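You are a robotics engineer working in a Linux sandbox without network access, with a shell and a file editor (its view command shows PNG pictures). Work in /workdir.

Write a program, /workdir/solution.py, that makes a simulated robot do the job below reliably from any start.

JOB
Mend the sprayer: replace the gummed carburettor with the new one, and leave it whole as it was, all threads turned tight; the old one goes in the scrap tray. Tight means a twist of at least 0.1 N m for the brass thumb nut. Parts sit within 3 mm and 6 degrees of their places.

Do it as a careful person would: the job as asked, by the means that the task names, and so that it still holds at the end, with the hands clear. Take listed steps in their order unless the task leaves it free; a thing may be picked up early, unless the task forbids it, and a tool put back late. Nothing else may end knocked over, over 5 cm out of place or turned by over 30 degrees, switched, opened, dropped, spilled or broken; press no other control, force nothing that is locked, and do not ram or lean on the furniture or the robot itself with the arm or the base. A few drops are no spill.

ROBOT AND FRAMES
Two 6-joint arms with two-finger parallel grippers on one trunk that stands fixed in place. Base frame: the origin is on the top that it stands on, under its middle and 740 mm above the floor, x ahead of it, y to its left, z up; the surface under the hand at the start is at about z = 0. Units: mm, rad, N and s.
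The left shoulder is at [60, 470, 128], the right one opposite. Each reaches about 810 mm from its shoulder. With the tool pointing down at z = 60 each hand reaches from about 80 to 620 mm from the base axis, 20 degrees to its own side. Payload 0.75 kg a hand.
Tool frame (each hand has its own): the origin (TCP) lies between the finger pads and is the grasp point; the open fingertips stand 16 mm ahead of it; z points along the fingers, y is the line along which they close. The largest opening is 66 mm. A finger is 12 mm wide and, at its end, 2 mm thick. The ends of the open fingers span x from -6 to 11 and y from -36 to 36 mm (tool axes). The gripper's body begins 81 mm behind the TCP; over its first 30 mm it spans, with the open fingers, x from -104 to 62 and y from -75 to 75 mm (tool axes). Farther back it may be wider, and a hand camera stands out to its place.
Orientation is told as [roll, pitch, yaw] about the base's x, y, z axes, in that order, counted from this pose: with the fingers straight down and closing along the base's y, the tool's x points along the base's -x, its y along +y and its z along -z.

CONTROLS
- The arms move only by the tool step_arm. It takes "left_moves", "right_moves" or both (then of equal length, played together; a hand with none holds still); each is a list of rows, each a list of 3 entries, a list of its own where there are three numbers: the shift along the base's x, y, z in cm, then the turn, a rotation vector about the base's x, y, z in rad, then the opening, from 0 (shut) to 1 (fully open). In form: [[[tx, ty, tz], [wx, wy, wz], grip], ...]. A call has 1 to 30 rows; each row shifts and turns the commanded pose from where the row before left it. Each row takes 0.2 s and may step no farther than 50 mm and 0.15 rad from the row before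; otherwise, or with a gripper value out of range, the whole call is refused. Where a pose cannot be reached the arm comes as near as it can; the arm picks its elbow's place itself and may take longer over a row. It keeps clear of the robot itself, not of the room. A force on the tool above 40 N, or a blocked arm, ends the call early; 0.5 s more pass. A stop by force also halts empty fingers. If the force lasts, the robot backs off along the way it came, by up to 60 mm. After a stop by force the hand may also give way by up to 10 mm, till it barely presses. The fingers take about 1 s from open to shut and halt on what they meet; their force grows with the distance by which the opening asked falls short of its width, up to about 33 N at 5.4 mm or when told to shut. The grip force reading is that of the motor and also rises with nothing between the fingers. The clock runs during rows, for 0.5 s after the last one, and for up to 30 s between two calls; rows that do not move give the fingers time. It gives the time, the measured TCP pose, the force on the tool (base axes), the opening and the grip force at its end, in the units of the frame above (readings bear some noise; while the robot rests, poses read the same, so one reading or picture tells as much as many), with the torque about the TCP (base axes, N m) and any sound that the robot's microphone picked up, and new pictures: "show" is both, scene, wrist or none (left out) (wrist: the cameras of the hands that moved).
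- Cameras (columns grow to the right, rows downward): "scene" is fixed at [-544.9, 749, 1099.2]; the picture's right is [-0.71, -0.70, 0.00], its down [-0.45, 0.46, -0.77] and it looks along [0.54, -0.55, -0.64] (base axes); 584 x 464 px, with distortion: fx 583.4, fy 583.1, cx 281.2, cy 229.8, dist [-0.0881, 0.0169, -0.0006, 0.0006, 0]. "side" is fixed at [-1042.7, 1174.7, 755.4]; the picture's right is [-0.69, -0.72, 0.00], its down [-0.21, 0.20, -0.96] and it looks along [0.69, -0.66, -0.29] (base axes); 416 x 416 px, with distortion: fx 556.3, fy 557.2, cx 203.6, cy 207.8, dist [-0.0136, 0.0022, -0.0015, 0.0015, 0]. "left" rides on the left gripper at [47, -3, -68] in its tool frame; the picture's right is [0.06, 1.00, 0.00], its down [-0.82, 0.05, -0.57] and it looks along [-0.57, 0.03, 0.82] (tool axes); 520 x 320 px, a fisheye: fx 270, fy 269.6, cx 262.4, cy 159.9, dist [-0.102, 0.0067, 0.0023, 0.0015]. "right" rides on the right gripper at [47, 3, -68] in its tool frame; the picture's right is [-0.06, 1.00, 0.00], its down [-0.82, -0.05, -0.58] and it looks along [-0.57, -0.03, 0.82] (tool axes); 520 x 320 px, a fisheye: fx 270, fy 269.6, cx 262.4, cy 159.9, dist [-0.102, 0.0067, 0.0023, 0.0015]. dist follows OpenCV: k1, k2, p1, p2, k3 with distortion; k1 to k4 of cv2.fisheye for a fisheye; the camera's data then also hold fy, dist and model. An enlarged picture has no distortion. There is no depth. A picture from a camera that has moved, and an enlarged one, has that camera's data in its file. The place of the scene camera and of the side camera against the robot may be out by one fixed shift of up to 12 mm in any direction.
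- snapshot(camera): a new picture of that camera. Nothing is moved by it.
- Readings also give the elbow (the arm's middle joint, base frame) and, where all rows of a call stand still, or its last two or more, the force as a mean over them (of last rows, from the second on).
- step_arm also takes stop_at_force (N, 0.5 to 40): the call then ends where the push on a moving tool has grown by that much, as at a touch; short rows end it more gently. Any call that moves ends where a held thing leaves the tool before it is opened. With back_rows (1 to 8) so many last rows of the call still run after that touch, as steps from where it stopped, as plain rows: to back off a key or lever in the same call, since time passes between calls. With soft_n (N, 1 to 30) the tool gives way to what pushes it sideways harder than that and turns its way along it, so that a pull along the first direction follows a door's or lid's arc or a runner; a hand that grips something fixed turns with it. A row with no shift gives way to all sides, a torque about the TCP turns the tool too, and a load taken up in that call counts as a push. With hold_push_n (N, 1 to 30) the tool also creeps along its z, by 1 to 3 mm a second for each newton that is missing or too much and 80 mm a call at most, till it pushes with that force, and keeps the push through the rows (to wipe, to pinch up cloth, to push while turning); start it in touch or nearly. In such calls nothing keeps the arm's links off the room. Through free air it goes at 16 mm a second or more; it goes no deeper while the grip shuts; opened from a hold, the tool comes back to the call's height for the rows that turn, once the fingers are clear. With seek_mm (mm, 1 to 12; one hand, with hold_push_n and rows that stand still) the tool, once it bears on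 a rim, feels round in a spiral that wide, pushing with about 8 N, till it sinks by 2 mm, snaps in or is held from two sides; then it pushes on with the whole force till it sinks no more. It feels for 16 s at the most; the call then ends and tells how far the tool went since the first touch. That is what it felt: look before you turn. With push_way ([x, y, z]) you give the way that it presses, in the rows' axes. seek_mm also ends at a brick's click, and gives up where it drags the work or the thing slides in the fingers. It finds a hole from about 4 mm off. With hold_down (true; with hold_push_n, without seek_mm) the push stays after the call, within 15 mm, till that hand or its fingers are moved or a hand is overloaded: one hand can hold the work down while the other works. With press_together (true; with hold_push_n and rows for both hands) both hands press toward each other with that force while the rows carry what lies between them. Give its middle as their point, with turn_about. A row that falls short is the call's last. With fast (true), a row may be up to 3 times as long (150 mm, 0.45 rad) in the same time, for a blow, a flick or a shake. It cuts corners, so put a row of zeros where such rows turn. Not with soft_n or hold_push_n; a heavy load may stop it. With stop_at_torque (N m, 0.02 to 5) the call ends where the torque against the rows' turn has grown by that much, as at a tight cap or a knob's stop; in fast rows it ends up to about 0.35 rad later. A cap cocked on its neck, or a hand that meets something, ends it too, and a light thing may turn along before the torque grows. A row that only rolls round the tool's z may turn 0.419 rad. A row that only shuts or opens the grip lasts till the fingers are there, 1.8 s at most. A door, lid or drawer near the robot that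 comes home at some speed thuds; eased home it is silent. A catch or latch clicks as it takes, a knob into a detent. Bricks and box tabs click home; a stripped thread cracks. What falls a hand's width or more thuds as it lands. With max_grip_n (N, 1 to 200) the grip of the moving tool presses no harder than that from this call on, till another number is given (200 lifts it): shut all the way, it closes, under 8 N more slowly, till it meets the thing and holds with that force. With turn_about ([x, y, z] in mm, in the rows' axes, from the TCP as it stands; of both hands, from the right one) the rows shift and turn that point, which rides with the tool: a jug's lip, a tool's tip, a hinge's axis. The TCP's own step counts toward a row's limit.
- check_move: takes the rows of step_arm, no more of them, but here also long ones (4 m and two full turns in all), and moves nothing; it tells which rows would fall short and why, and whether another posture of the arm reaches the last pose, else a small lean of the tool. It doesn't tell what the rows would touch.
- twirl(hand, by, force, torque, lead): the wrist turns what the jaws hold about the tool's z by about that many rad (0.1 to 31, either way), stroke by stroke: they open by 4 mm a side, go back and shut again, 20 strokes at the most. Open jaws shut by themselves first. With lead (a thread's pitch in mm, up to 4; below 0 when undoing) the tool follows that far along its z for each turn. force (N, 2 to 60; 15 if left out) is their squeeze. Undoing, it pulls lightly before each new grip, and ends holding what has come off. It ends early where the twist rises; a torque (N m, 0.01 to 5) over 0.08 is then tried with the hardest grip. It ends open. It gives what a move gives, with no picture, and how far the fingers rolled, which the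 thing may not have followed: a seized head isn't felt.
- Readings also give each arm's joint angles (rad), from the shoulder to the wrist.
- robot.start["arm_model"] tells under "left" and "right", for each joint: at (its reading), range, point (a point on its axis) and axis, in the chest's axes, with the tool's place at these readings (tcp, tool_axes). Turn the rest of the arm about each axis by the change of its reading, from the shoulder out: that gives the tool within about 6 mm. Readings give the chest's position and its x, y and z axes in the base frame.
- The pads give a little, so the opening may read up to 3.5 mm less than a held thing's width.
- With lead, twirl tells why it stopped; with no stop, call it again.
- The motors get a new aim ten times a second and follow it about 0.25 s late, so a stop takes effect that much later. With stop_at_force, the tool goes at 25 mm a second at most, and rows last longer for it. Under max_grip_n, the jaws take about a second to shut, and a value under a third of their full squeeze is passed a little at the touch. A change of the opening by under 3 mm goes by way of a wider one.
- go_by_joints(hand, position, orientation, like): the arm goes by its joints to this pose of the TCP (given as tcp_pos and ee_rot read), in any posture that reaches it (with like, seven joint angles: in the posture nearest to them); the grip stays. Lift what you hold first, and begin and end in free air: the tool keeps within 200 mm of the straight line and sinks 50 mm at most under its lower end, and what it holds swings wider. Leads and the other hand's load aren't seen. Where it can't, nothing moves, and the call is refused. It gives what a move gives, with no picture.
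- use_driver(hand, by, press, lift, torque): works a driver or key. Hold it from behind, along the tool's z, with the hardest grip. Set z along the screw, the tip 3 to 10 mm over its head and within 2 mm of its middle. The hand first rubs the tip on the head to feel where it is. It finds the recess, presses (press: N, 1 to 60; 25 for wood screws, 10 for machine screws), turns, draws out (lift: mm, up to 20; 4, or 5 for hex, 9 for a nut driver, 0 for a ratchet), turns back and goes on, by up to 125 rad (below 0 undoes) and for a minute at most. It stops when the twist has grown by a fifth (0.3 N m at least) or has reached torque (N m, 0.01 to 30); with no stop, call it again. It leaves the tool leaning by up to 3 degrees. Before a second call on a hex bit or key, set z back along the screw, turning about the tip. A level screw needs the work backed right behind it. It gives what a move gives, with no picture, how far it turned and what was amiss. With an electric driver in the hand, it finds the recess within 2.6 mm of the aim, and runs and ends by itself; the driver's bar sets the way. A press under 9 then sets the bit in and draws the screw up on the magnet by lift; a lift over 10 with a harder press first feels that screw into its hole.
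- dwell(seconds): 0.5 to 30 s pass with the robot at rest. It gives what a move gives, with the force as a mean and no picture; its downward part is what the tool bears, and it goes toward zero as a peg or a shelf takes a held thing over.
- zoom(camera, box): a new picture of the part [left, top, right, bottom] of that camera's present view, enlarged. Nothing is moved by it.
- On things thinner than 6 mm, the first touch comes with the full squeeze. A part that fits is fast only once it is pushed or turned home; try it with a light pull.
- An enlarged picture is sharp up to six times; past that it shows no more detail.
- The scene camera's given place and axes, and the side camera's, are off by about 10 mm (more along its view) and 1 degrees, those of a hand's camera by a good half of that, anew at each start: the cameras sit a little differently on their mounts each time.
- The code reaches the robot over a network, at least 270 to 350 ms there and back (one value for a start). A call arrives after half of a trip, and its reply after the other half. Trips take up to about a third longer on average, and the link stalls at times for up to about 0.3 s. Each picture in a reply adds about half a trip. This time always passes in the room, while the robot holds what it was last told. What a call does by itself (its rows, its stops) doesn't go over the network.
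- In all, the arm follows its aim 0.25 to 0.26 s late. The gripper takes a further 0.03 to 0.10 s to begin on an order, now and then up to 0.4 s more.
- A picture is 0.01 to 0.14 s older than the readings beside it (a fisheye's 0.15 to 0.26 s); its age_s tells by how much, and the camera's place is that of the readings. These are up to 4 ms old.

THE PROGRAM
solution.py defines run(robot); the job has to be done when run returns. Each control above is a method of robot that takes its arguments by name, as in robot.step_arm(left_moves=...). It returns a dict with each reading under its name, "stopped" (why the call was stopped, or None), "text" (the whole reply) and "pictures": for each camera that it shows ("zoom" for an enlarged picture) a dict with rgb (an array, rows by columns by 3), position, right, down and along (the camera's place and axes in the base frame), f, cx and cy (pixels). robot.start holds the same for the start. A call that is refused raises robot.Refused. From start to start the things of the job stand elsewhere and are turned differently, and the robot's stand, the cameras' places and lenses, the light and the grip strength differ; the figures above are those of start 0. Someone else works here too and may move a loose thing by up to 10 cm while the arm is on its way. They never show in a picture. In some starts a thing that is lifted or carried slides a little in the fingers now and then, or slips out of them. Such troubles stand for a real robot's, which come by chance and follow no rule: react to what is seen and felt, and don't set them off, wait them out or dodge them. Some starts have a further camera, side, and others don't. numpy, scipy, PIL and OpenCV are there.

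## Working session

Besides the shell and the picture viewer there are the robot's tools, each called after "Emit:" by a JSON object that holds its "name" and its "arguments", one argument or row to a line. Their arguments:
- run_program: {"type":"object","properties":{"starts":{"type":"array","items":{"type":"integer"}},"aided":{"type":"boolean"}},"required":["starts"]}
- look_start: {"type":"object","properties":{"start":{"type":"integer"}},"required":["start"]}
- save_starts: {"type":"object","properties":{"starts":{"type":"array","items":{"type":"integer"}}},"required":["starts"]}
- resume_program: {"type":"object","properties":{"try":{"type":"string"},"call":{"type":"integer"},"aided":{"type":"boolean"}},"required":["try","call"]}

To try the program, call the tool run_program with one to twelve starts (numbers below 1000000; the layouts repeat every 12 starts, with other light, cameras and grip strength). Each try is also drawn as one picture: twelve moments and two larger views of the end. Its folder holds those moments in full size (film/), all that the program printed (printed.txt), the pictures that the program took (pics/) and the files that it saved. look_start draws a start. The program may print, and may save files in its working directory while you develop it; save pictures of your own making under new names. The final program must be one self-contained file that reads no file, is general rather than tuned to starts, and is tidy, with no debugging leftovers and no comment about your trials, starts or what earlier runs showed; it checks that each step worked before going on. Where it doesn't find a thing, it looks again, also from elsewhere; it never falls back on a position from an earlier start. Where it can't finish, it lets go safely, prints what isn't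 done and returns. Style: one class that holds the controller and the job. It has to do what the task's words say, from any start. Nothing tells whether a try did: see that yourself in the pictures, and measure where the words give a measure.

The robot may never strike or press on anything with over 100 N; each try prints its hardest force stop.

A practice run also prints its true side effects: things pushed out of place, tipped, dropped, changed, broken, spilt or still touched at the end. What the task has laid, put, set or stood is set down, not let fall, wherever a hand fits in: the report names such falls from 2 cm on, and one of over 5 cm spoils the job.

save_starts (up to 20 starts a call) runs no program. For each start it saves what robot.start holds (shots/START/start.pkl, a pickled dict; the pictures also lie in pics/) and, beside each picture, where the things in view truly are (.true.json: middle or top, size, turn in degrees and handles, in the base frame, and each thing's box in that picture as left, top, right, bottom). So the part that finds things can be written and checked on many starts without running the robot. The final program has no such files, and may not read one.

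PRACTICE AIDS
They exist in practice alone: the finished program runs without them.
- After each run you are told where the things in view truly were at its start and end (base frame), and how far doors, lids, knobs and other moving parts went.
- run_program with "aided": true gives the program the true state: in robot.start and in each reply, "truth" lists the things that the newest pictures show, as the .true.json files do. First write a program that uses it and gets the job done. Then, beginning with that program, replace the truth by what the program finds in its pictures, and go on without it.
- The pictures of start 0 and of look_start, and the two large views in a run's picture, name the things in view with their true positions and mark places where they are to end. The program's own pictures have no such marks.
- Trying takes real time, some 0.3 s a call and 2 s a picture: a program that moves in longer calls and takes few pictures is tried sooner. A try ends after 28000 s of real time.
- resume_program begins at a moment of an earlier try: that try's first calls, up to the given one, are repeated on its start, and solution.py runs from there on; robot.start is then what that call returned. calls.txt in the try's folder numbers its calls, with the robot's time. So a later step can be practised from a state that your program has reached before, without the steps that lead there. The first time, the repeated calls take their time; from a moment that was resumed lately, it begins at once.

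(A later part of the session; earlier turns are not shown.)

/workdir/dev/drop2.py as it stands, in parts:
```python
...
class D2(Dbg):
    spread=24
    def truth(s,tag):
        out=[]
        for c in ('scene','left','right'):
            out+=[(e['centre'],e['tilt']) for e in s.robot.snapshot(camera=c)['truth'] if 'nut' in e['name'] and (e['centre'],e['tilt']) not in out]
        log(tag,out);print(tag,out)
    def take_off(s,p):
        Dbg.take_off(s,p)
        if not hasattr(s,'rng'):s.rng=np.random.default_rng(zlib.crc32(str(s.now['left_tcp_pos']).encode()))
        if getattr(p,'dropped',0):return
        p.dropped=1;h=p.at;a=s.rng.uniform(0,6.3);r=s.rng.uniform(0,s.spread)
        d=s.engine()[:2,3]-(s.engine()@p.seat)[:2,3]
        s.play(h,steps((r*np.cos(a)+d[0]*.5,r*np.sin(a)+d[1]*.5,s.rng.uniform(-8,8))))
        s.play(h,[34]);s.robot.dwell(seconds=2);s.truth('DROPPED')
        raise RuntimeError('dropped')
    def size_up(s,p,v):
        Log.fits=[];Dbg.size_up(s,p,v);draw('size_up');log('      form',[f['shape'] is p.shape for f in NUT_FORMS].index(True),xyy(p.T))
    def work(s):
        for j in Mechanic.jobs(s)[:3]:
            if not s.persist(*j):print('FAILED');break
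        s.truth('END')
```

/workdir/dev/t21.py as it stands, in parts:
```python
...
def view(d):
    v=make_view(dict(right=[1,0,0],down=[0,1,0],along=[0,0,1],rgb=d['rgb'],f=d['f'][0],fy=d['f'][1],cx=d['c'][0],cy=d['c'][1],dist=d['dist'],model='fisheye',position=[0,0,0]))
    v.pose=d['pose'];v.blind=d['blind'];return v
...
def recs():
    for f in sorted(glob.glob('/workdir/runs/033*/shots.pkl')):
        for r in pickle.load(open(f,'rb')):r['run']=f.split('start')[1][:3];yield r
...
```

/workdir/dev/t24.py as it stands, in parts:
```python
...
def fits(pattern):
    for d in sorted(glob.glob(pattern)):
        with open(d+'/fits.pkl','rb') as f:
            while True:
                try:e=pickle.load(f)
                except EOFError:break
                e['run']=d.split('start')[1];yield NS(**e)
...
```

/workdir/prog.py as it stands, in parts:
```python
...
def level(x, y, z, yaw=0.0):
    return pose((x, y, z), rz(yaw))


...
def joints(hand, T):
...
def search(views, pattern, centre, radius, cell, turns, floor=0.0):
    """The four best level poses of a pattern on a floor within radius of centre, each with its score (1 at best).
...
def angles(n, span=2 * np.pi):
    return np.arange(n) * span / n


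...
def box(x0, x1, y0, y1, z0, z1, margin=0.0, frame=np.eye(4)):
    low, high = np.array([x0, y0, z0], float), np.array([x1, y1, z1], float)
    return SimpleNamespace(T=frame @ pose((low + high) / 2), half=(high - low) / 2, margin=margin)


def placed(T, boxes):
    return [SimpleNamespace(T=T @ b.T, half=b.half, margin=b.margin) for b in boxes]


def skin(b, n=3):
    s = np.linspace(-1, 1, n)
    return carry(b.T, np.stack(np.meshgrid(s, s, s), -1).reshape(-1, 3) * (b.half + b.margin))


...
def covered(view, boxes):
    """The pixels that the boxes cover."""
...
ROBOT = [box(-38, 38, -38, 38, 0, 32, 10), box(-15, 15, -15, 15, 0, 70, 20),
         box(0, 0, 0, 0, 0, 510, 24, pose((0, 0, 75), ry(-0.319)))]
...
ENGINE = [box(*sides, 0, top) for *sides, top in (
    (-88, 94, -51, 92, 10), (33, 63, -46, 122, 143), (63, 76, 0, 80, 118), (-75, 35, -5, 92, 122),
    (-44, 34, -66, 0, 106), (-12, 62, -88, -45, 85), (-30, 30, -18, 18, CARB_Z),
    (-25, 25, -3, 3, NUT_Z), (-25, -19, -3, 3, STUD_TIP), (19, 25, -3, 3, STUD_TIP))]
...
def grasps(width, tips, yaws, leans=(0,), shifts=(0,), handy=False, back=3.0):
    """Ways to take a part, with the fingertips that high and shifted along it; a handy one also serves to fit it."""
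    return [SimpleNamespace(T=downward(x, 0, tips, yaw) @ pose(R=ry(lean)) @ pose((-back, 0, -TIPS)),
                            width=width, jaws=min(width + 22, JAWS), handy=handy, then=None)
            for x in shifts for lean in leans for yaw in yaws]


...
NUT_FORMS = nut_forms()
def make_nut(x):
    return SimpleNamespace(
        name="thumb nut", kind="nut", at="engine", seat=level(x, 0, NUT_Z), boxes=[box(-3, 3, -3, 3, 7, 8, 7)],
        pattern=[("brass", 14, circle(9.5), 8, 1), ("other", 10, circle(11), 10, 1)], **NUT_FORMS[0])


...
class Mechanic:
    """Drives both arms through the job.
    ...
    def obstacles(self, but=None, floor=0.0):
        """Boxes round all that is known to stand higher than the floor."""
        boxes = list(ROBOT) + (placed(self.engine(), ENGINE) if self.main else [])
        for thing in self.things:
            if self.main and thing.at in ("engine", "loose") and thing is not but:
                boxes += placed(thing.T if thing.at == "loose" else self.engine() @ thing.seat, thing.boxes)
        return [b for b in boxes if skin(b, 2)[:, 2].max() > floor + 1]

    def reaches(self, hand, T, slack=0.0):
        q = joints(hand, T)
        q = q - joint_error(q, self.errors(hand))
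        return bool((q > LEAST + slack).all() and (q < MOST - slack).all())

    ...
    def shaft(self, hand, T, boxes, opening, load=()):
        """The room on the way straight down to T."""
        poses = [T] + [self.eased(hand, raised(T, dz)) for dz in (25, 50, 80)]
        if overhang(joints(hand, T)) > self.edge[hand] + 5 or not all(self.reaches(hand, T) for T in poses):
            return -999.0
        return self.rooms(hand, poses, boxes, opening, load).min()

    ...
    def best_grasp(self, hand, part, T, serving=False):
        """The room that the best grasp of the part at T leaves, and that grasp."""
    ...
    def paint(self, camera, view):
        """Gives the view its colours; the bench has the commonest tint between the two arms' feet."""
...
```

Emit:
{"name": "run_program", "arguments": {
  "starts": [326,327,328,329,330,331],
  "aided": true
}}

```text
start 326: the program crashed; ended at 139 s after 58 calls; force stops 0; side effects: filter nut is still touched; picture: runs/034_start326/film.png
truly, at the start (base frame, mm): new carburettor middle [205.0, -102.0, 15.0], turned -6.0 degrees; cream filter housing middle [145.0, 60.0, 178.0], turned -90.0 degrees; black filter cover middle [145.0, 60.0, 194.0], turned -90.0 degrees; brass thumb nut middle [145.0, 82.0, 211.0], turned -90.0 degrees; brass thumb nut middle [145.0, 38.0, 211.0], turned -90.0 degrees; gummed carburettor middle [141.0, 60.0, 157.0], turned -90.0 degrees; scrap tray top [13.0, -211.0, 4.0], turned 110.0 degrees
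truly, at the end (base frame, mm): new carburettor middle [205.0, -102.0, 15.0], turned -6.0 degrees; cream filter housing middle [145.0, 60.0, 178.0], turned -90.0 degrees; yellow filter foam middle [145.0, 60.0, 187.0], turned -90.0 degrees; black filter cover middle [145.0, 60.0, 194.0], turned -90.0 degrees; brass thumb nut middle [145.0, 83.0, 254.0], turned 6.0 degrees; brass thumb nut middle [145.0, 38.0, 211.0], turned -90.0 degrees; gummed carburettor middle [140.0, 60.0, 157.0], turned -90.0 degrees; scrap tray top [13.0, -211.0, 4.0], turned 110.0 degrees; carburettor leaflet middle [445.0, 32.0, 133.0], turned -106.0 degrees; scrap tray middle [13.0, -211.0, 12.0], turned 110.0 degrees
Traceback (most recent call last):
  File "solution.py", line 4, in run
    def run(robot):dbg2.main(robot,cls=drop2.D2)
                   ~~~~~~~~~^^^^^^^^^^^^^^^^^^^^
  File "/workdir/dev/dbg2.py", line 73, in main
    m.work();log('END real %.0f'%(time.time()-m.t0))
    ~~~~~~^^
  File "/workdir/dev/drop2.py", line 24, in work
    if not s.persist(*j):print('FAILED');break
           ~~~~~~~~~^^^^
  File "/workdir/dev/dbg2.py", line 49, in persist
    return Mechanic.persist(s,what,*a)
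           ~~~~~~~~~~~~~~~~^^^^^^^^^^^
  File "/workdir/prog.py", line 711, in persist
    step(*things)
    ~~~~^^^^^^^^^
  File "/workdir/prog.py", line 737, in park
    self.take_off(part)
    ~~~~~~~~~~~~~^^^^^^
  File "/workdir/dev/drop2.py", line 15, in take_off
    p.dropped=1;h=p.at;a=s.rng.uniform(0,6.3);r=s.rng.uniform(0,s.spread)
                                                ~~~~~~~~~~~~~^^^^^^^^^^^^
  File "numpy/random/_generator.pyx", line 1112, in numpy.random._generator.Generator.uniform
  File "numpy/random/_common.pyx", line 619, in numpy.random._common.cont
  File "numpy/random/_common.pyx", line 524, in numpy.random._common.cont_broadcast_2
  File "numpy/random/_common.pyx", line 387, in numpy.random._common.check_array_constraint
ValueError: high - low < 0

start 327: the program crashed; ended at 126 s after 55 calls; force stops 0; side effects: filter nut is still touched; picture: runs/034_start327/film.png
truly, at the start (base frame, mm): new carburettor middle [257.0, 176.0, 15.0], turned -119.0 degrees; cream filter housing middle [155.0, 40.0, 178.0], turned 90.0 degrees; black filter cover middle [155.0, 40.0, 194.0], turned 90.0 degrees; brass thumb nut middle [155.0, 18.0, 211.0], turned 90.0 degrees; brass thumb nut middle [155.0, 62.0, 211.0], turned 90.0 degrees; gummed carburettor middle [159.0, 40.0, 157.0], turned 90.0 degrees; scrap tray top [235.0, 390.0, 4.0], turned 90.0 degrees; scrap tray middle [235.0, 390.0, 12.0], turned 90.0 degrees
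truly, at the end (base frame, mm): new carburettor middle [257.0, 176.0, 15.0], turned -119.0 degrees; cream filter housing middle [155.0, 40.0, 178.0], turned 90.0 degrees; yellow filter foam middle [155.0, 40.0, 187.0], turned 90.0 degrees; black filter cover middle [155.0, 40.0, 194.0], turned 90.0 degrees; brass thumb nut middle [155.0, 18.0, 257.0], turned -170.0 degrees; brass thumb nut middle [155.0, 62.0, 211.0], turned 90.0 degrees; gummed carburettor middle [159.0, 40.0, 157.0], turned 90.0 degrees; scrap tray top [235.0, 390.0, 4.0], turned 90.0 degrees; carburettor leaflet middle [-171.0, 69.0, 133.0], turned 93.0 degrees
Traceback (most recent call last):
  File "solution.py", line 4, in run
    def run(robot):dbg2.main(robot,cls=drop2.D2)
                   ~~~~~~~~~^^^^^^^^^^^^^^^^^^^^
  File "/workdir/dev/dbg2.py", line 73, in main
    m.work();log('END real %.0f'%(time.time()-m.t0))
    ~~~~~~^^
  File "/workdir/dev/drop2.py", line 24, in work
    if not s.persist(*j):print('FAILED');break
           ~~~~~~~~~^^^^
  File "/workdir/dev/dbg2.py", line 49, in persist
    return Mechanic.persist(s,what,*a)
           ~~~~~~~~~~~~~~~~^^^^^^^^^^^
  File "/workdir/prog.py", line 711, in persist
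    step(*things)
    ~~~~^^^^^^^^^
  File "/workdir/prog.py", line 737, in park
    self.take_off(part)
    ~~~~~~~~~~~~~^^^^^^
  File "/workdir/dev/drop2.py", line 15, in take_off
    p.dropped=1;h=p.at;a=s.rng.uniform(0,6.3);r=s.rng.uniform(0,s.spread)
                                                ~~~~~~~~~~~~~^^^^^^^^^^^^
  File "numpy/random/_generator.pyx", line 1112, in numpy.random._generator.Generator.uniform
  File "numpy/random/_common.pyx", line 619, in numpy.random._common.cont
  File "numpy/random/_common.pyx", line 524, in numpy.random._common.cont_broadcast_2
  File "numpy/random/_common.pyx", line 387, in numpy.random._common.check_array_constraint
ValueError: high - low < 0

start 328: the program crashed; ended at 127 s after 54 calls; force stops 0; side effects: filter nut is still touched; picture: runs/034_start328/film.png
truly, at the start (base frame, mm): new carburettor middle [208.0, -155.0, 16.0], turned -162.0 degrees; cream filter housing middle [145.0, -40.0, 178.0], turned -90.0 degrees; black filter cover middle [145.0, -40.0, 194.0], turned -90.0 degrees; brass thumb nut middle [145.0, -18.0, 211.0], turned -90.0 degrees; brass thumb nut middle [145.0, -62.0, 211.0], turned -90.0 degrees; gummed carburettor middle [140.0, -40.0, 157.0], turned -90.0 degrees; scrap tray top [39.0, -201.0, 4.0], turned -112.0 degrees; scrap tray middle [39.0, -201.0, 12.0], turned -112.0 degrees
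truly, at the end (base frame, mm): new carburettor middle [208.0, -155.0, 16.0], turned -162.0 degrees; cream filter housing middle [145.0, -40.0, 178.0], turned -90.0 degrees; yellow filter foam middle [145.0, -40.0, 187.0], turned -90.0 degrees; black filter cover middle [145.0, -40.0, 194.0], turned -90.0 degrees; brass thumb nut middle [144.0, -19.0, 258.0], turned 23.0 degrees; brass thumb nut middle [145.0, -62.0, 211.0], turned -90.0 degrees; gummed carburettor middle [140.0, -40.0, 157.0], turned -90.0 degrees; scrap tray top [39.0, -201.0, 4.0], turned -112.0 degrees; carburettor leaflet middle [402.0, 81.0, 133.0], turned -85.0 degrees; scrap tray middle [39.0, -201.0, 12.0], turned -112.0 degrees
Traceback (most recent call last):
  File "solution.py", line 4, in run
    def run(robot):dbg2.main(robot,cls=drop2.D2)
                   ~~~~~~~~~^^^^^^^^^^^^^^^^^^^^
  File "/workdir/dev/dbg2.py", line 73, in main
    m.work();log('END real %.0f'%(time.time()-m.t0))
    ~~~~~~^^
  File "/workdir/dev/drop2.py", line 24, in work
    if not s.persist(*j):print('FAILED');break
           ~~~~~~~~~^^^^
  File "/workdir/dev/dbg2.py", line 49, in persist
    return Mechanic.persist(s,what,*a)
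           ~~~~~~~~~~~~~~~~^^^^^^^^^^^
  File "/workdir/prog.py", line 711, in persist
    step(*things)
    ~~~~^^^^^^^^^
  File "/workdir/prog.py", line 737, in park
    self.take_off(part)
    ~~~~~~~~~~~~~^^^^^^
  File "/workdir/dev/drop2.py", line 15, in take_off
    p.dropped=1;h=p.at;a=s.rng.uniform(0,6.3);r=s.rng.uniform(0,s.spread)
                                                ~~~~~~~~~~~~~^^^^^^^^^^^^
  File "numpy/random/_generator.pyx", line 1112, in numpy.random._generator.Generator.uniform
  File "numpy/random/_common.pyx", line 619, in numpy.random._common.cont
  File "numpy/random/_common.pyx", line 524, in numpy.random._common.cont_broadcast_2
  File "numpy/random/_common.pyx", line 387, in numpy.random._common.check_array_constraint
ValueError: high - low < 0

start 329: the program crashed; ended at 133 s after 55 calls; force stops 0; side effects: filter nut is still touched; picture: runs/034_start329/film.png
truly, at the start (base frame, mm): new carburettor middle [-3.0, -147.0, 15.0], turned -36.0 degrees; cream filter housing middle [145.0, -40.0, 178.0], turned -90.0 degrees; black filter cover middle [145.0, -40.0, 194.0], turned -90.0 degrees; brass thumb nut middle [145.0, -18.0, 211.0], turned -90.0 degrees; brass thumb nut middle [145.0, -62.0, 211.0], turned -90.0 degrees; gummed carburettor middle [140.0, -40.0, 157.0], turned -90.0 degrees; scrap tray top [142.0, -291.0, 4.0], turned -101.0 degrees; scrap tray middle [142.0, -291.0, 12.0], turned -101.0 degrees
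truly, at the end (base frame, mm): new carburettor middle [-3.0, -147.0, 15.0], turned -36.0 degrees; cream filter housing middle [145.0, -40.0, 178.0], turned -90.0 degrees; yellow filter foam middle [145.0, -40.0, 186.0], turned -90.0 degrees; black filter cover middle [145.0, -40.0, 194.0], turned -90.0 degrees; brass thumb nut middle [145.0, -20.0, 258.0], turned 23.0 degrees; brass thumb nut middle [145.0, -62.0, 211.0], turned -90.0 degrees; gummed carburettor middle [140.0, -40.0, 157.0], turned -90.0 degrees; scrap tray top [142.0, -291.0, 4.0], turned -101.0 degrees; carburettor leaflet middle [387.0, 29.0, 133.0], turned -84.0 degrees; scrap tray middle [142.0, -291.0, 12.0], turned -101.0 degrees
Traceback (most recent call last):
  File "solution.py", line 4, in run
    def run(robot):dbg2.main(robot,cls=drop2.D2)
                   ~~~~~~~~~^^^^^^^^^^^^^^^^^^^^
  File "/workdir/dev/dbg2.py", line 73, in main
    m.work();log('END real %.0f'%(time.time()-m.t0))
    ~~~~~~^^
  File "/workdir/dev/drop2.py", line 24, in work
    if not s.persist(*j):print('FAILED');break
           ~~~~~~~~~^^^^
  File "/workdir/dev/dbg2.py", line 49, in persist
    return Mechanic.persist(s,what,*a)
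           ~~~~~~~~~~~~~~~~^^^^^^^^^^^
  File "/workdir/prog.py", line 711, in persist
    step(*things)
    ~~~~^^^^^^^^^
  File "/workdir/prog.py", line 737, in park
    self.take_off(part)
    ~~~~~~~~~~~~~^^^^^^
  File "/workdir/dev/drop2.py", line 15, in take_off
    p.dropped=1;h=p.at;a=s.rng.uniform(0,6.3);r=s.rng.uniform(0,s.spread)
                                                ~~~~~~~~~~~~~^^^^^^^^^^^^
  File "numpy/random/_generator.pyx", line 1112, in numpy.random._generator.Generator.uniform
  File "numpy/random/_common.pyx", line 619, in numpy.random._common.cont
  File "numpy/random/_common.pyx", line 524, in numpy.random._common.cont_broadcast_2
  File "numpy/random/_common.pyx", line 387, in numpy.random._common.check_array_constraint
ValueError: high - low < 0

start 330: the program crashed; ended at 133 s after 57 calls; force stops 0; side effects: filter nut is still touched; picture: runs/034_start330/film.png
truly, at the start (base frame, mm): new carburettor middle [302.0, -26.0, 15.0], turned -3.0 degrees; cream filter housing middle [155.0, 40.0, 178.0], turned 90.0 degrees; black filter cover middle [155.0, 40.0, 194.0], turned 90.0 degrees; brass thumb nut middle [155.0, 18.0, 211.0], turned 90.0 degrees; brass thumb nut middle [155.0, 62.0, 211.0], turned 90.0 degrees; gummed carburettor middle [159.0, 40.0, 157.0], turned 90.0 degrees; scrap tray top [230.0, 286.0, 4.0], turned 75.0 degrees; scrap tray middle [230.0, 286.0, 12.0], turned 75.0 degrees
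truly, at the end (base frame, mm): new carburettor middle [302.0, -26.0, 15.0], turned -3.0 degrees; cream filter housing middle [155.0, 40.0, 178.0], turned 90.0 degrees; black filter cover middle [155.0, 40.0, 194.0], turned 90.0 degrees; brass thumb nut middle [154.0, 18.0, 255.0], turned -172.0 degrees; brass thumb nut middle [155.0, 62.0, 211.0], turned 90.0 degrees; gummed carburettor middle [160.0, 40.0, 157.0], turned 90.0 degrees; scrap tray top [230.0, 286.0, 4.0], turned 75.0 degrees; scrap tray middle [230.0, 286.0, 12.0], turned 75.0 degrees; carburettor leaflet middle [-185.0, 101.0, 133.0], turned 91.0 degrees
Traceback (most recent call last):
  File "solution.py", line 4, in run
    def run(robot):dbg2.main(robot,cls=drop2.D2)
                   ~~~~~~~~~^^^^^^^^^^^^^^^^^^^^
  File "/workdir/dev/dbg2.py", line 73, in main
    m.work();log('END real %.0f'%(time.time()-m.t0))
    ~~~~~~^^
  File "/workdir/dev/drop2.py", line 24, in work
    if not s.persist(*j):print('FAILED');break
           ~~~~~~~~~^^^^
  File "/workdir/dev/dbg2.py", line 49, in persist
    return Mechanic.persist(s,what,*a)
           ~~~~~~~~~~~~~~~~^^^^^^^^^^^
  File "/workdir/prog.py", line 711, in persist
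    step(*things)
    ~~~~^^^^^^^^^
  File "/workdir/prog.py", line 737, in park
    self.take_off(part)
    ~~~~~~~~~~~~~^^^^^^
  File "/workdir/dev/drop2.py", line 15, in take_off
    p.dropped=1;h=p.at;a=s.rng.uniform(0,6.3);r=s.rng.uniform(0,s.spread)
                                                ~~~~~~~~~~~~~^^^^^^^^^^^^
  File "numpy/random/_generator.pyx", line 1112, in numpy.random._generator.Generator.uniform
  File "numpy/random/_common.pyx", line 619, in numpy.random._common.cont
  File "numpy/random/_common.pyx", line 524, in numpy.random._common.cont_broadcast_2
  File "numpy/random/_common.pyx", line 387, in numpy.random._common.check_array_constraint
ValueError: high - low < 0

start 331: the program crashed; ended at 129 s after 55 calls; force stops 0; side effects: filter nut is still touched; picture: runs/034_start331/film.png
truly, at the start (base frame, mm): new carburettor middle [160.0, -203.0, 15.0], turned 27.0 degrees; cream filter housing middle [145.0, -40.0, 178.0], turned -90.0 degrees; black filter cover middle [145.0, -40.0, 194.0], turned -90.0 degrees; brass thumb nut middle [145.0, -18.0, 211.0], turned -90.0 degrees; brass thumb nut middle [145.0, -62.0, 211.0], turned -90.0 degrees; gummed carburettor middle [140.0, -40.0, 157.0], turned -90.0 degrees; scrap tray top [28.0, -171.0, 4.0], turned 6.0 degrees
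truly, at the end (base frame, mm): new carburettor middle [160.0, -203.0, 15.0], turned 27.0 degrees; cream filter housing middle [145.0, -40.0, 178.0], turned -90.0 degrees; yellow filter foam middle [145.0, -40.0, 186.0], turned -90.0 degrees; black filter cover middle [145.0, -40.0, 194.0], turned -90.0 degrees; brass thumb nut middle [145.0, -19.0, 257.0], turned 23.0 degrees; brass thumb nut middle [145.0, -62.0, 211.0], turned -90.0 degrees; gummed carburettor middle [140.0, -40.0, 157.0], turned -90.0 degrees; scrap tray top [28.0, -171.0, 4.0], turned 6.0 degrees; carburettor leaflet middle [401.0, -1.0, 133.0], turned -109.0 degrees; scrap tray middle [28.0, -171.0, 12.0], turned 6.0 degrees
Traceback (most recent call last):
  File "solution.py", line 4, in run
    def run(robot):dbg2.main(robot,cls=drop2.D2)
                   ~~~~~~~~~^^^^^^^^^^^^^^^^^^^^
  File "/workdir/dev/dbg2.py", line 73, in main
    m.work();log('END real %.0f'%(time.time()-m.t0))
    ~~~~~~^^
  File "/workdir/dev/drop2.py", line 24, in work
    if not s.persist(*j):print('FAILED');break
           ~~~~~~~~~^^^^
  File "/workdir/dev/dbg2.py", line 49, in persist
    return Mechanic.persist(s,what,*a)
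           ~~~~~~~~~~~~~~~~^^^^^^^^^^^
  File "/workdir/prog.py", line 711, in persist
    step(*things)
    ~~~~^^^^^^^^^
  File "/workdir/prog.py", line 737, in park
    self.take_off(part)
    ~~~~~~~~~~~~~^^^^^^
  File "/workdir/dev/drop2.py", line 15, in take_off
    p.dropped=1;h=p.at;a=s.rng.uniform(0,6.3);r=s.rng.uniform(0,s.spread)
                                                ~~~~~~~~~~~~~^^^^^^^^^^^^
  File "numpy/random/_generator.pyx", line 1112, in numpy.random._generator.Generator.uniform
  File "numpy/random/_common.pyx", line 619, in numpy.random._common.cont
  File "numpy/random/_common.pyx", line 524, in numpy.random._common.cont_broadcast_2
  File "numpy/random/_common.pyx", line 387, in numpy.random._common.check_array_constraint
ValueError: high - low < 0
```

```bash
cd /workdir; sed -i 's/^    spread=24/    scatter=24/; s/uniform(0,s.spread)/uniform(0,s.scatter)/' dev/drop2.py; rm -rf runs/034*
```

```text
(no output)
```

Emit:
{"name": "run_program", "arguments": {
  "starts": [326,328],
  "aided": true
}}

```text
start 326: the program ran to its end; ended at 542 s after 364 calls; force stops 0; side effects: none; picture: runs/035_start326/film.png
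truly, at the start (base frame, mm): new carburettor middle [205.0, -102.0, 15.0], turned -6.0 degrees; cream filter housing middle [145.0, 60.0, 178.0], turned -90.0 degrees; black filter cover middle [145.0, 60.0, 194.0], turned -90.0 degrees; brass thumb nut middle [145.0, 82.0, 211.0], turned -90.0 degrees; brass thumb nut middle [145.0, 38.0, 211.0], turned -90.0 degrees; gummed carburettor middle [141.0, 60.0, 157.0], turned -90.0 degrees; scrap tray top [13.0, -211.0, 4.0], turned 110.0 degrees
truly, at the end (base frame, mm): new carburettor middle [205.0, -102.0, 15.0], turned -6.0 degrees; cream filter housing middle [145.0, 60.0, 178.0], turned -90.0 degrees; yellow filter foam middle [145.0, 60.0, 187.0], turned -90.0 degrees; black filter cover middle [145.0, 60.0, 194.0], turned -90.0 degrees; brass thumb nut middle [150.0, 63.0, 211.0], turned 9.0 degrees; brass thumb nut middle [145.0, 38.0, 211.0], turned -90.0 degrees; gummed carburettor middle [140.0, 60.0, 157.0], turned -90.0 degrees; scrap tray top [13.0, -211.0, 4.0], turned 110.0 degrees; carburettor leaflet middle [445.0, 32.0, 133.0], turned -106.0 degrees; scrap tray middle [13.0, -211.0, 12.0], turned 110.0 degrees
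DROPPED [([150.0, 63.0, 211.0], 0), ([145.0, 38.0, 211.0], 0)]
Trying to take off the first nut: dropped
Trying to take off the first nut: the thumb nut is not found
Trying to take off the first nut: the thumb nut is not found
Trying to take off the first nut: the thumb nut is not found
Trying to take off the first nut: the thumb nut is not found
Trying to take off the first nut: the thumb nut is not found
Trying to take off the first nut: there is no room for a hand at the thumb nut
Trying to take off the first nut: there is no room for a hand at the thumb nut
FAILED
END [([150.0, 63.0, 211.0], 0), ([145.0, 38.0, 211.0], 0)]

start 328: the program ran to its end; ended at 270 s after 142 calls; force stops 0; side effects: filter nut is still touched; picture: runs/035_start328/film.png
truly, at the start (base frame, mm): new carburettor middle [208.0, -155.0, 16.0], turned -162.0 degrees; cream filter housing middle [145.0, -40.0, 178.0], turned -90.0 degrees; black filter cover middle [145.0, -40.0, 194.0], turned -90.0 degrees; brass thumb nut middle [145.0, -18.0, 211.0], turned -90.0 degrees; brass thumb nut middle [145.0, -62.0, 211.0], turned -90.0 degrees; gummed carburettor middle [140.0, -40.0, 157.0], turned -90.0 degrees; scrap tray top [39.0, -201.0, 4.0], turned -112.0 degrees; scrap tray middle [39.0, -201.0, 12.0], turned -112.0 degrees
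truly, at the end (base frame, mm): new carburettor middle [208.0, -155.0, 16.0], turned -162.0 degrees; cream filter housing middle [145.0, -40.0, 178.0], turned -90.0 degrees; black filter cover middle [145.0, -40.0, 194.0], turned -90.0 degrees; brass thumb nut middle [239.0, 42.0, 136.0], turned 146.0 degrees; brass thumb nut middle [145.0, -62.0, 211.0], turned -90.0 degrees; gummed carburettor middle [140.0, -40.0, 157.0], turned -90.0 degrees; scrap tray top [39.0, -201.0, 4.0], turned -112.0 degrees; carburettor leaflet middle [402.0, 81.0, 133.0], turned -85.0 degrees; scrap tray middle [39.0, -201.0, 12.0], turned -112.0 degrees
DROPPED [([240.0, 42.0, 10.0], 90), ([145.0, -62.0, 211.0], 0)]
Trying to take off the first nut: dropped
Trying to take off the first nut: there is no free place for the thumb nut
Trying to take off the first nut: there is no free place for the thumb nut
Trying to take off the first nut: there is no free place for the thumb nut
Trying to take off the first nut: there is no free place for the thumb nut
Trying to take off the first nut: there is no free place for the thumb nut
Trying to take off the first nut: there is no free place for the thumb nut
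Trying to take off the first nut: there is no free place for the thumb nut
FAILED
END [([239.0, 42.0, 136.0], 89), ([145.0, -62.0, 211.0], 0)]
```

```bash
cd /workdir; grep -A26 -m1 DROPPED runs/035_start326/trace.txt | cut -c1-170; echo; grep -A60 -m1 DROPPED runs/035_start328/trace.txt | grep -v look_around | cut -c1-170 | head -50
```

```text
DROPPED [([150.0, 63.0, 211.0], 0), ([145.0, 38.0, 211.0], 0)]
RECOVER [('gummed carburettor', 'engine'), ('new carburettor', 'loose'), ('filter housing with its foam', 'engine'), ('filter cover', 'engine'), ('thumb nut', 'left'), ('
 64 t=142 l recover n=1 [145.1  62.4 268. ] [-0.2  0.1 82.4] F [ 2.4 -3.9  3.3] Mz 0.03 o 48.3 g 0.1 
 65 t=143 l recover.rise n=1 [144.7  62.3 280.1] [ 0.   0.  82.4] F [-2.9 11.9 -7.4] Mz 0.05 o 48.3 g 0.0 
 66 t=144 r recover n=1 [ 298.1 -407.6  328.9] [-0.3 -0.3  2.1] F [ 0.1 -0.3  0. ] Mz -0.02 o 65.9 g 0.0 
  TRUTH carburettor [205.0, -102.0, 15.0] tilt 0; housing [145.0, 60.0, 178.0] tilt 0; foam [145.0, 60.0, 187.0] tilt 0; cover [145.0, 60.0, 194.0] tilt 0; nut [150.0, 63
 68 t=151 l follow n=21 [143.1  59.6 270.7] [ -0.5   1.7 -78.6] F [-1.7  7.1 -4.2] Mz 0.01 o 65.9 g 0.1 
    fit 12 inspect 0.66 doubt 0.6 [-0.  -0.1  0.5] [-0.  -0.  -0.1]
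    fit 13 sits 0.16 doubt 0.1 [0.1 0.  2.1] [-0.  0.  0.]
    search 1 brass 0.31 [148.   64.4 204.    0. ] 0.0s next 0.28
    fit 14 size_up 0.91 doubt 1.1 [-2.5 -1.9  1. ] [-0.1  0.  -0.1]
      form 0 [145.4  62.5 204.    0. ]
    fit 15 measure 0.84 doubt 0.1 [ 0.1 -0.2  0.2] [-0.   0.   0.2]
 72 t=155 l follow n=2 [143.7  60.3 323.1] [ -0.1  -0.2 -90.1] F [-3.4 12.8 -8.7] Mz -0.05 o 40.1 g 0.0 
    search 1 brass 0.25 [143.1  62.3 204.    0. ] 0.0s next 0.21
 74 t=157 l follow n=2 [142.2  55.7 263.8] [  0.3   1.4 -79.2] F [  3.5 -15.5   6.1] Mz 0.02 o 66.0 g 0.0 
    fit 16 inspect 0.64 doubt 0.6 [ 0.2 -0.1  0.4] [ 0.1 -0.   0. ]
    fit 17 sits 0.14 doubt 0.1 [0.1 0.1 2.5] [-0.  0.  0.]
    search 1 brass 0.33 [147.9  64.3 204.    0. ] 0.0s next 0.25
 78 t=160 l confirms n=3 [142.1  57.  262.8] [  1.3   0.5 -22. ] F [  3.3 -16.1   6.7] Mz 0.01 o 66.0 g 0.1 
    search 1 brass 0.44 [145.4  61.8 204.    0. ] 0.0s next 0.29
 80 t=162 l confirms n=3 [141.9  57.3 262.8] [  0.2   1.4 -78.6] F [  3.6 -15.7   7.2] Mz -0.04 o 66.0 g 0.2 
 81 t=167 l follow n=20 [144.6  63.2 322.2] [ 0.4 -2.8 69.8] F [-1.3 10.  -5.8] Mz -0.01 o 66.0 g 0.1 
 83 t=169 l look_around n=3 [144.8  63.1 323.2] [ 2.5 -1.2 10.8] F [-1.7  3.8 -3.6] Mz 0.02 o 66.0 g 0.1 
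 85 t=171 l look_around n=3 [145.   63.2 322.8] [  2.3   1.6 -48.5] F [-2.5  8.9 -7.5] Mz 0.03 o 66.0 g 0.0 
 87 t=173 l look_around n=3 [145.4  63.  321.8] [  -0.1    2.8 -108.1] F [-1.5  1.2 -0.1] Mz 0.03 o 66.0 g 0.1 
 89 t=175 l look_around n=3 [144.9  62.8 321.5] [  -2.5    1.1 -167.8] F [-0.1  0.6 -0.1] Mz 0.01 o 66.0 g 0.2 

DROPPED [([240.0, 42.0, 10.0], 90), ([145.0, -62.0, 211.0], 0)]
RECOVER [('gummed carburettor', 'engine'), ('new carburettor', 'loose'), ('filter housing with its foam', 'engine'), ('filter cover', 'engine'), ('thumb nut', 'right'), (
 63 t=136 l recover n=1 [300.  410.7 328.9] [ 0.1 -0.3 -1.8] F [1.  0.4 0.6] Mz 0.0 o 66.0 g 0.0 
 64 t=138 r recover n=1 [145.4 -31.3 259.2] [   0.2   -1.2 -118.9] F [ 2.4 13.9  4.9] Mz 0.0 o 47.8 g 0.0 
 65 t=139 r recover.rise n=1 [144.9 -34.4 287.6] [  -0.2   -0.1 -119. ] F [ -3.7 -14.6  -9.2] Mz -0.06 o 47.8 g 0.0 
  TRUTH carburettor [208.0, -155.0, 16.0] tilt 2; housing [145.0, -40.0, 178.0] tilt 0; foam [145.0, -40.0, 187.0] tilt 0; cover [145.0, -40.0, 194.0] tilt 0; nut [240.0,
 67 t=144 r follow n=21 [142.1 -36.1 263.8] [-0.2  2.6 79.6] F [ 2.  11.1  3.4] Mz -0.03 o 65.9 g 0.1 
    fit 12 inspect 0.84 doubt 1.1 [0.1 0.1 0.6] [ 0.   0.1 -0.2]
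    fit 13 sits 0.16 doubt 0.0 [-0.   0.1  0.3] [-0. -0.  0.]
    search 1 brass 0.29 [107.8 -45.9 204.    0. ] 0.0s next 0.22
 71 t=148 r confirms n=3 [141.9 -37.5 265.4] [  2.1   1.7 136.3] F [1.3 5.9 1.2] Mz 0.01 o 65.9 g 0.1 
    search 1 brass 0.29 [142.8 -80.9 204.    0. ] 0.0s next 0.25
 73 t=150 r confirms n=3 [142.  -36.4 264.5] [-0.2  2.4 79.9] F [ 1.4  5.8 -0.2] Mz -0.04 o 65.9 g 0.1 
 74 t=155 r follow n=20 [141.5 -44.9 322. ] [ -0.6  -2.4 -70.6] F [ -3.  -17.8 -11.8] Mz 0.05 o 65.9 g 0.1 
    search 6 brass 0.23 [ 192.1 -190.4    0.     0. ] 0.1s next 0.23
 86 t=168 r follow n=2 [141.9 -39.  306.9] [   0.8   -0.9 -131.6] F [ 4.5 21.3 11.6] Mz -0.06 o 65.9 g 0.0 
    search 6 brass 0.23 [-85.4 242.1   0.    0. ] 0.4s next 0.22
 98 t=184 r follow n=15 [ 297.8 -412.2  330.6] [ 0.6  2.  -0.4] F [-6.1 -1.5 -7.7] Mz 0.02 o 65.9 g 0.0 
 99 t=188 l follow n=16 [129.5  39.8 312.5] [ 0.4 -1.4 67.5] F [ -1.9  15.7 -10.8] Mz 0.07 o 66.0 g 0.1 
    search 6 brass 0.41 [234.6  42.1   0.    0. ] 0.3s next 0.23
111 t=203 l follow n=16 [237.1  46.2 127.1] [   0.2  -21.7 -150.4] F [0.7 0.  3.9] Mz -0.08 o 40.1 g 0.0 
    search 1 brass 0.33 [234.6  39.6   0.    0. ] 0.0s next 0.19
    fit 14 size_up 0.90 doubt 1.4 [ 2.  -1.1  0.2] [ -0.    0.1 -11.6]
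      form 1 [236.2  41.3   0.   63.4]
    fit 15 measure 0.86 doubt 0.2 [ 0.  -0.2  0.4] [ 0.1  0.2 -2.8]
113 t=207 l follow n=4 [237.9  44.  108.6] [  -1.3  -22.1 -119.3] F [  8.4 -11.5  -1.4] Mz -0.04 o 40.1 g 0.0 
    search 1 brass 0.43 [236.4  41.6   0.    0. ] 0.1s next 0.16
    fit 16 size_up 0.84 doubt 0.3 [-1.1 -0.2  0.5] [-0.  -0.  -3.9]
      form 1 [236.   40.5   0.   56.1]
    fit 17 measure 0.84 doubt 0.1 [-0.1  0.   0.4] [ 0.1  0.1 -0.3]
115 t=211 l pick_up.go n=4 [236.4  43.9  63.6] [   1.4  -23.3 -124.5] F [ 0.  -1.4  4.4] Mz -0.13 o 40.1 g 0.0 
    fit 18 measure 0.90 doubt 0.2 [-0.1 -0.7  0.6] [ 0.1  0.1 -0.8]
117 t=213 l close_in.go n=1 [237.1  46.9  44.2] [  -0.3  -23.  -125. ] F [-4.1  6.   1.4] Mz -0.12 o 40.1 g 0.2 
118 t=215 l aim n=5 [240.1  42.6  41.7] [  -0.2  -23.  -125.1] F [-3.   4.8  3.5] Mz -0.15 o 40.1 g 0.0 
119 t=217 l aim n=5 [240.9  41.4  41.5] [   0.2  -23.  -125.1] F [ 1.1 -1.6  3.5] Mz -0.16 o 40.1 g 0.1 
120 t=219 l aim n=5 [238.8  43.1  38.5] [   0.   -22.9 -124.9] F [ 2.2 -3.3  3. ] Mz -0.14 o 40.1 g 0.0 
121 t=221 l close_in n=5 [238.4  42.9  28.8] [   0.5  -23.1 -125.2] F [ 1.5 -1.3  4.9] Mz -0.17 o 40.1 g 0.1 
122 t=222 l close_in n=3 [238.5  42.8  20.8] [   0.5  -23.1 -125.3] F [ 1.  -0.5  6.4] Mz -0.15 o 40.0 g 0.0 
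123 t=224 l grasp n=1 [239.   42.6  20.8] [   0.6  -23.2 -125.2] F [ 1.9 -1.3  5.8] Mz -0.17 o 18.7 g 33.0 
124 t=225 l lift.rise n=3 [236.   48.3  28.8] [  -1.5  -22.2 -124.6] F [ 0.7 -1.3 -8. ] Mz 0.12 o 18.7 g 32.8 
125 t=227 l lift.rise n=3 [237.3  46.1  98.5] [  -1.4  -22.2 -124.4] F [ 1.3 -1.3 -7.2] Mz 0.07 o 18.7 g 32.8 
    fit 19 check_hold 0.89 doubt 0.8 [-1.4 -0.   1.4] [-0.1  1.6  0. ]
      held [ 3.6  0.  19.5] [  -0.5  -21.7 -179.9]
RECOVER [('gummed carburettor', 'engine'), ('new carburettor', 'loose'), ('filter housing with its foam', 'engine'), ('filter cover', 'engine'), ('thumb nut', 'left'), ('
127 t=233 l recover.rise n=2 [236.5  45.2 139.3] [  -1.5  -22.  -124.3] F [ 1.3 -0.1 -5.6] Mz 0.11 o 18.7 g 32.8 
128 t=234 r recover n=1 [ 299.3 -412.8  331.6] [ 0.5  1.9 -0.5] F [ 0.1 -0.7 -0.8] Mz 0.0 o 65.9 g 0.0 
```

```bash
cd /workdir; ls runs/035_start328; cat > dev/t25.py <<'EOF'
import sys,pickle,time;sys.path[:0]=['/workdir','/workdir/dev']
from prog import *
np.set_printoptions(precision=2,suppress=True)
def load(run,k=1):
    log=pickle.load(open(run+'/log.pkl','rb'))
    m=Mechanic.__new__(Mechanic);vars(m).update(pickle.load(open(run+'/ck1.pkl','rb')));vars(m).update(pickle.load(open(run+'/ck%d.pkl'%k,'rb')));return m
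if __name__=='__main__':
    m=load('runs/035_start328');n=m.nuts[0];vars(n).update(NUT_FORMS[1]);n.at='loose'
    for turn in angles(12):
        S=level(240,-200,0,turn);T=S@n.grasps[0].T
        print(round(turn,2),joints('right',T),m.reaches('right',T),m.shaft('right',T,m.obstacles(n),40),m.best_grasp('right',n,S,True)[0])
EOF
python3 dev/t25.py
```

```text
calls.txt
ck0.pkl
ck1.pkl
film
film.png
fits
fits.pkl
log.pkl
pics
printed.txt
solution.py
trace.txt
0.0 [0.7  0.48 1.81 0.43 1.44 0.51] True -0.04785962600185911 -0.17080028154929572
0.52 [0.85 0.57 1.64 0.21 1.61 0.26] True -43.71181070143908 -43.71181070143908
1.05 [ 1.    0.6   1.59 -0.03  1.66 -0.04] True -20.415601548573903 -20.415601548573903
1.57 [ 1.16  0.55  1.67 -0.26  1.57 -0.33] True -34.446427138124434 -34.446427138124434
2.09 [ 1.3   0.45  1.86 -0.49  1.38 -0.57] True -39.998723533401865 -39.998723533401865
2.62 [ 1.4   0.31  2.12 -0.74  1.12 -0.75] True -23.846274789975404 -23.846274789975404
3.14 [ 1.42  0.14  2.39 -1.06  0.82 -0.88] True -12.61105753691426 -12.61105753691426
3.67 [ 1.28 -0.01  2.62 -1.61  0.46 -0.9 ] True -8.751059782857647 -8.875755952081315
4.19 [ 0.93 -0.07  2.7   2.77  0.2   0.28] False -999.0 -999.0
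4.71 [0.63 0.03 2.57 1.44 0.55 0.92] True 12.141166828889531 12.089863807390678
5.24 [0.54 0.19 2.33 0.97 0.9  0.85] True 20.289501413977256 18.0
5.76 [0.59 0.34 2.05 0.67 1.19 0.71] True 9.540794430257883 9.530555775286512
```

View /workdir/runs/035_start328/fits/016_size_up.jpg

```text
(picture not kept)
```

```bash
cd /workdir; cat > dev/t26.py <<'EOF'
from t21 import *
np.set_printoptions(precision=2,suppress=True)
pat=make_nut(0).pattern
def painter():
    m=Mechanic.__new__(Mechanic);m.tints={};return m
for r in recs():
    if not r['truth']:continue
    m=painter();vs=[view(d) for d in r['around']]
    for v in vs:m.paint('a',v)
    e=r['truth'][0];c=np.array(e['centre']);floor=204 if c[2]>200 else 0
    if c[2]<-50:continue
    boxes=ROBOT+placed(r['engine'],ENGINE+[box(-38,38,-28,28,142,204)]);boxes=[b for b in boxes if skin(b,2)[:,2].max()>floor+1]
    for v in vs:m.paint('a',v);v.blind=v.blind|covered(v,boxes)
    def show(res):return ' '.join('%.2f%s'%(s,'*' if np.linalg.norm(T[:2,3]-c[:2])<18 else '') for T,s in res)
    o='%s %s t%d'%(r['run'],c.astype(int),e['tilt'])
    if not floor:o+=' far '+show(search(vs,pat,r['engine'][:2,3],450,2.5,[0]))
    for d in r['close'][:1]:
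        v=view(d);m.paint('a',v);v.blind=v.blind|covered(v,boxes)
        o+=' | near '+show(search([v],pat,c[:2],45 if floor else 130,2.5,[0],floor))+' | brass '+show(search([v],pat[:1],c[:2],45 if floor else 130,2.5,[0],floor))
    print(o)
EOF
cd dev; python3 t26.py; cd ..; python3 - <<'EOF'
import pickle,glob,numpy as np
sc=[]
for f in glob.glob('runs/032*/fits.pkl'):
    with open(f,'rb') as h:
        while 1:
            try:d=pickle.load(h)
            except Exception:break
            if d['tag']=='measure' and len(d['shape'])==1 and 'nut' in d['job']:sc.append(d['score'])
print(len(sc),np.sort(sc)[:8].round(2))
EOF
grep -h "search 1 brass" runs/032*/trace.txt | awk '{print $4}' | sort | head -5 | xargs
```

```text
336 [271  49  10] t90 far 0.37 0.31* 0.25 0.24 | near 0.70* 0.24 0.19 0.16 | brass 0.64* 0.26 0.24 0.21
336 [162  40 214] t90 | near 0.40* 0.28 0.21 0.19 | brass 0.72* 0.43 0.28 0.24
339 [177 -23  16] t0 far 0.52 0.30 0.24 0.21 | near 0.22 0.18 0.15 0.14 | brass 0.24 0.22 0.17 0.14
341 [ 162 -192   10] t90 far 0.74* 0.40 0.32 0.30 | near 0.73* 0.24 0.24 0.23 | brass 0.62* 0.22 0.22 0.22
341 [163 -47 214] t90 | near 0.43* 0.17 0.16 0.14 | brass 0.76* 0.26 0.25 0.21
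342 [ 150 -146    8] t0 far 0.76* 0.40 0.32 0.28 | near 0.81* 0.25 0.24 0.22 | brass 0.73* 0.26 0.24 0.22
343 [  0 307  10] t90 far 0.32 0.29* 0.24 0.23 | near 0.39* 0.11 0.09 0.08 | brass 0.62* 0.24 0.24 0.18
343 [131 -63 212] t0 | near 0.27* 0.23 0.21 0.19 | brass 0.57* 0.27 0.26 0.16
345 [14 86 10] t90 far 0.63 0.27 0.26 0.26
345 [149  40 212] t0 | near 0.28* 0.22 0.20 0.20 | brass 0.67* 0.27 0.26 0.13
346 [146  61 211] t0 | near 0.40 0.26* 0.17 0.09 | brass 0.64 0.58* 0.27 0.25
346 [158  71 212] t0 | near 0.42* 0.27 0.17 0.17 | brass 0.75* 0.32 0.27 0.24
54 [0.   0.82 0.84 0.84 0.86 0.88 0.88 0.88]
0.26 0.39 0.55 0.57 0.62
```

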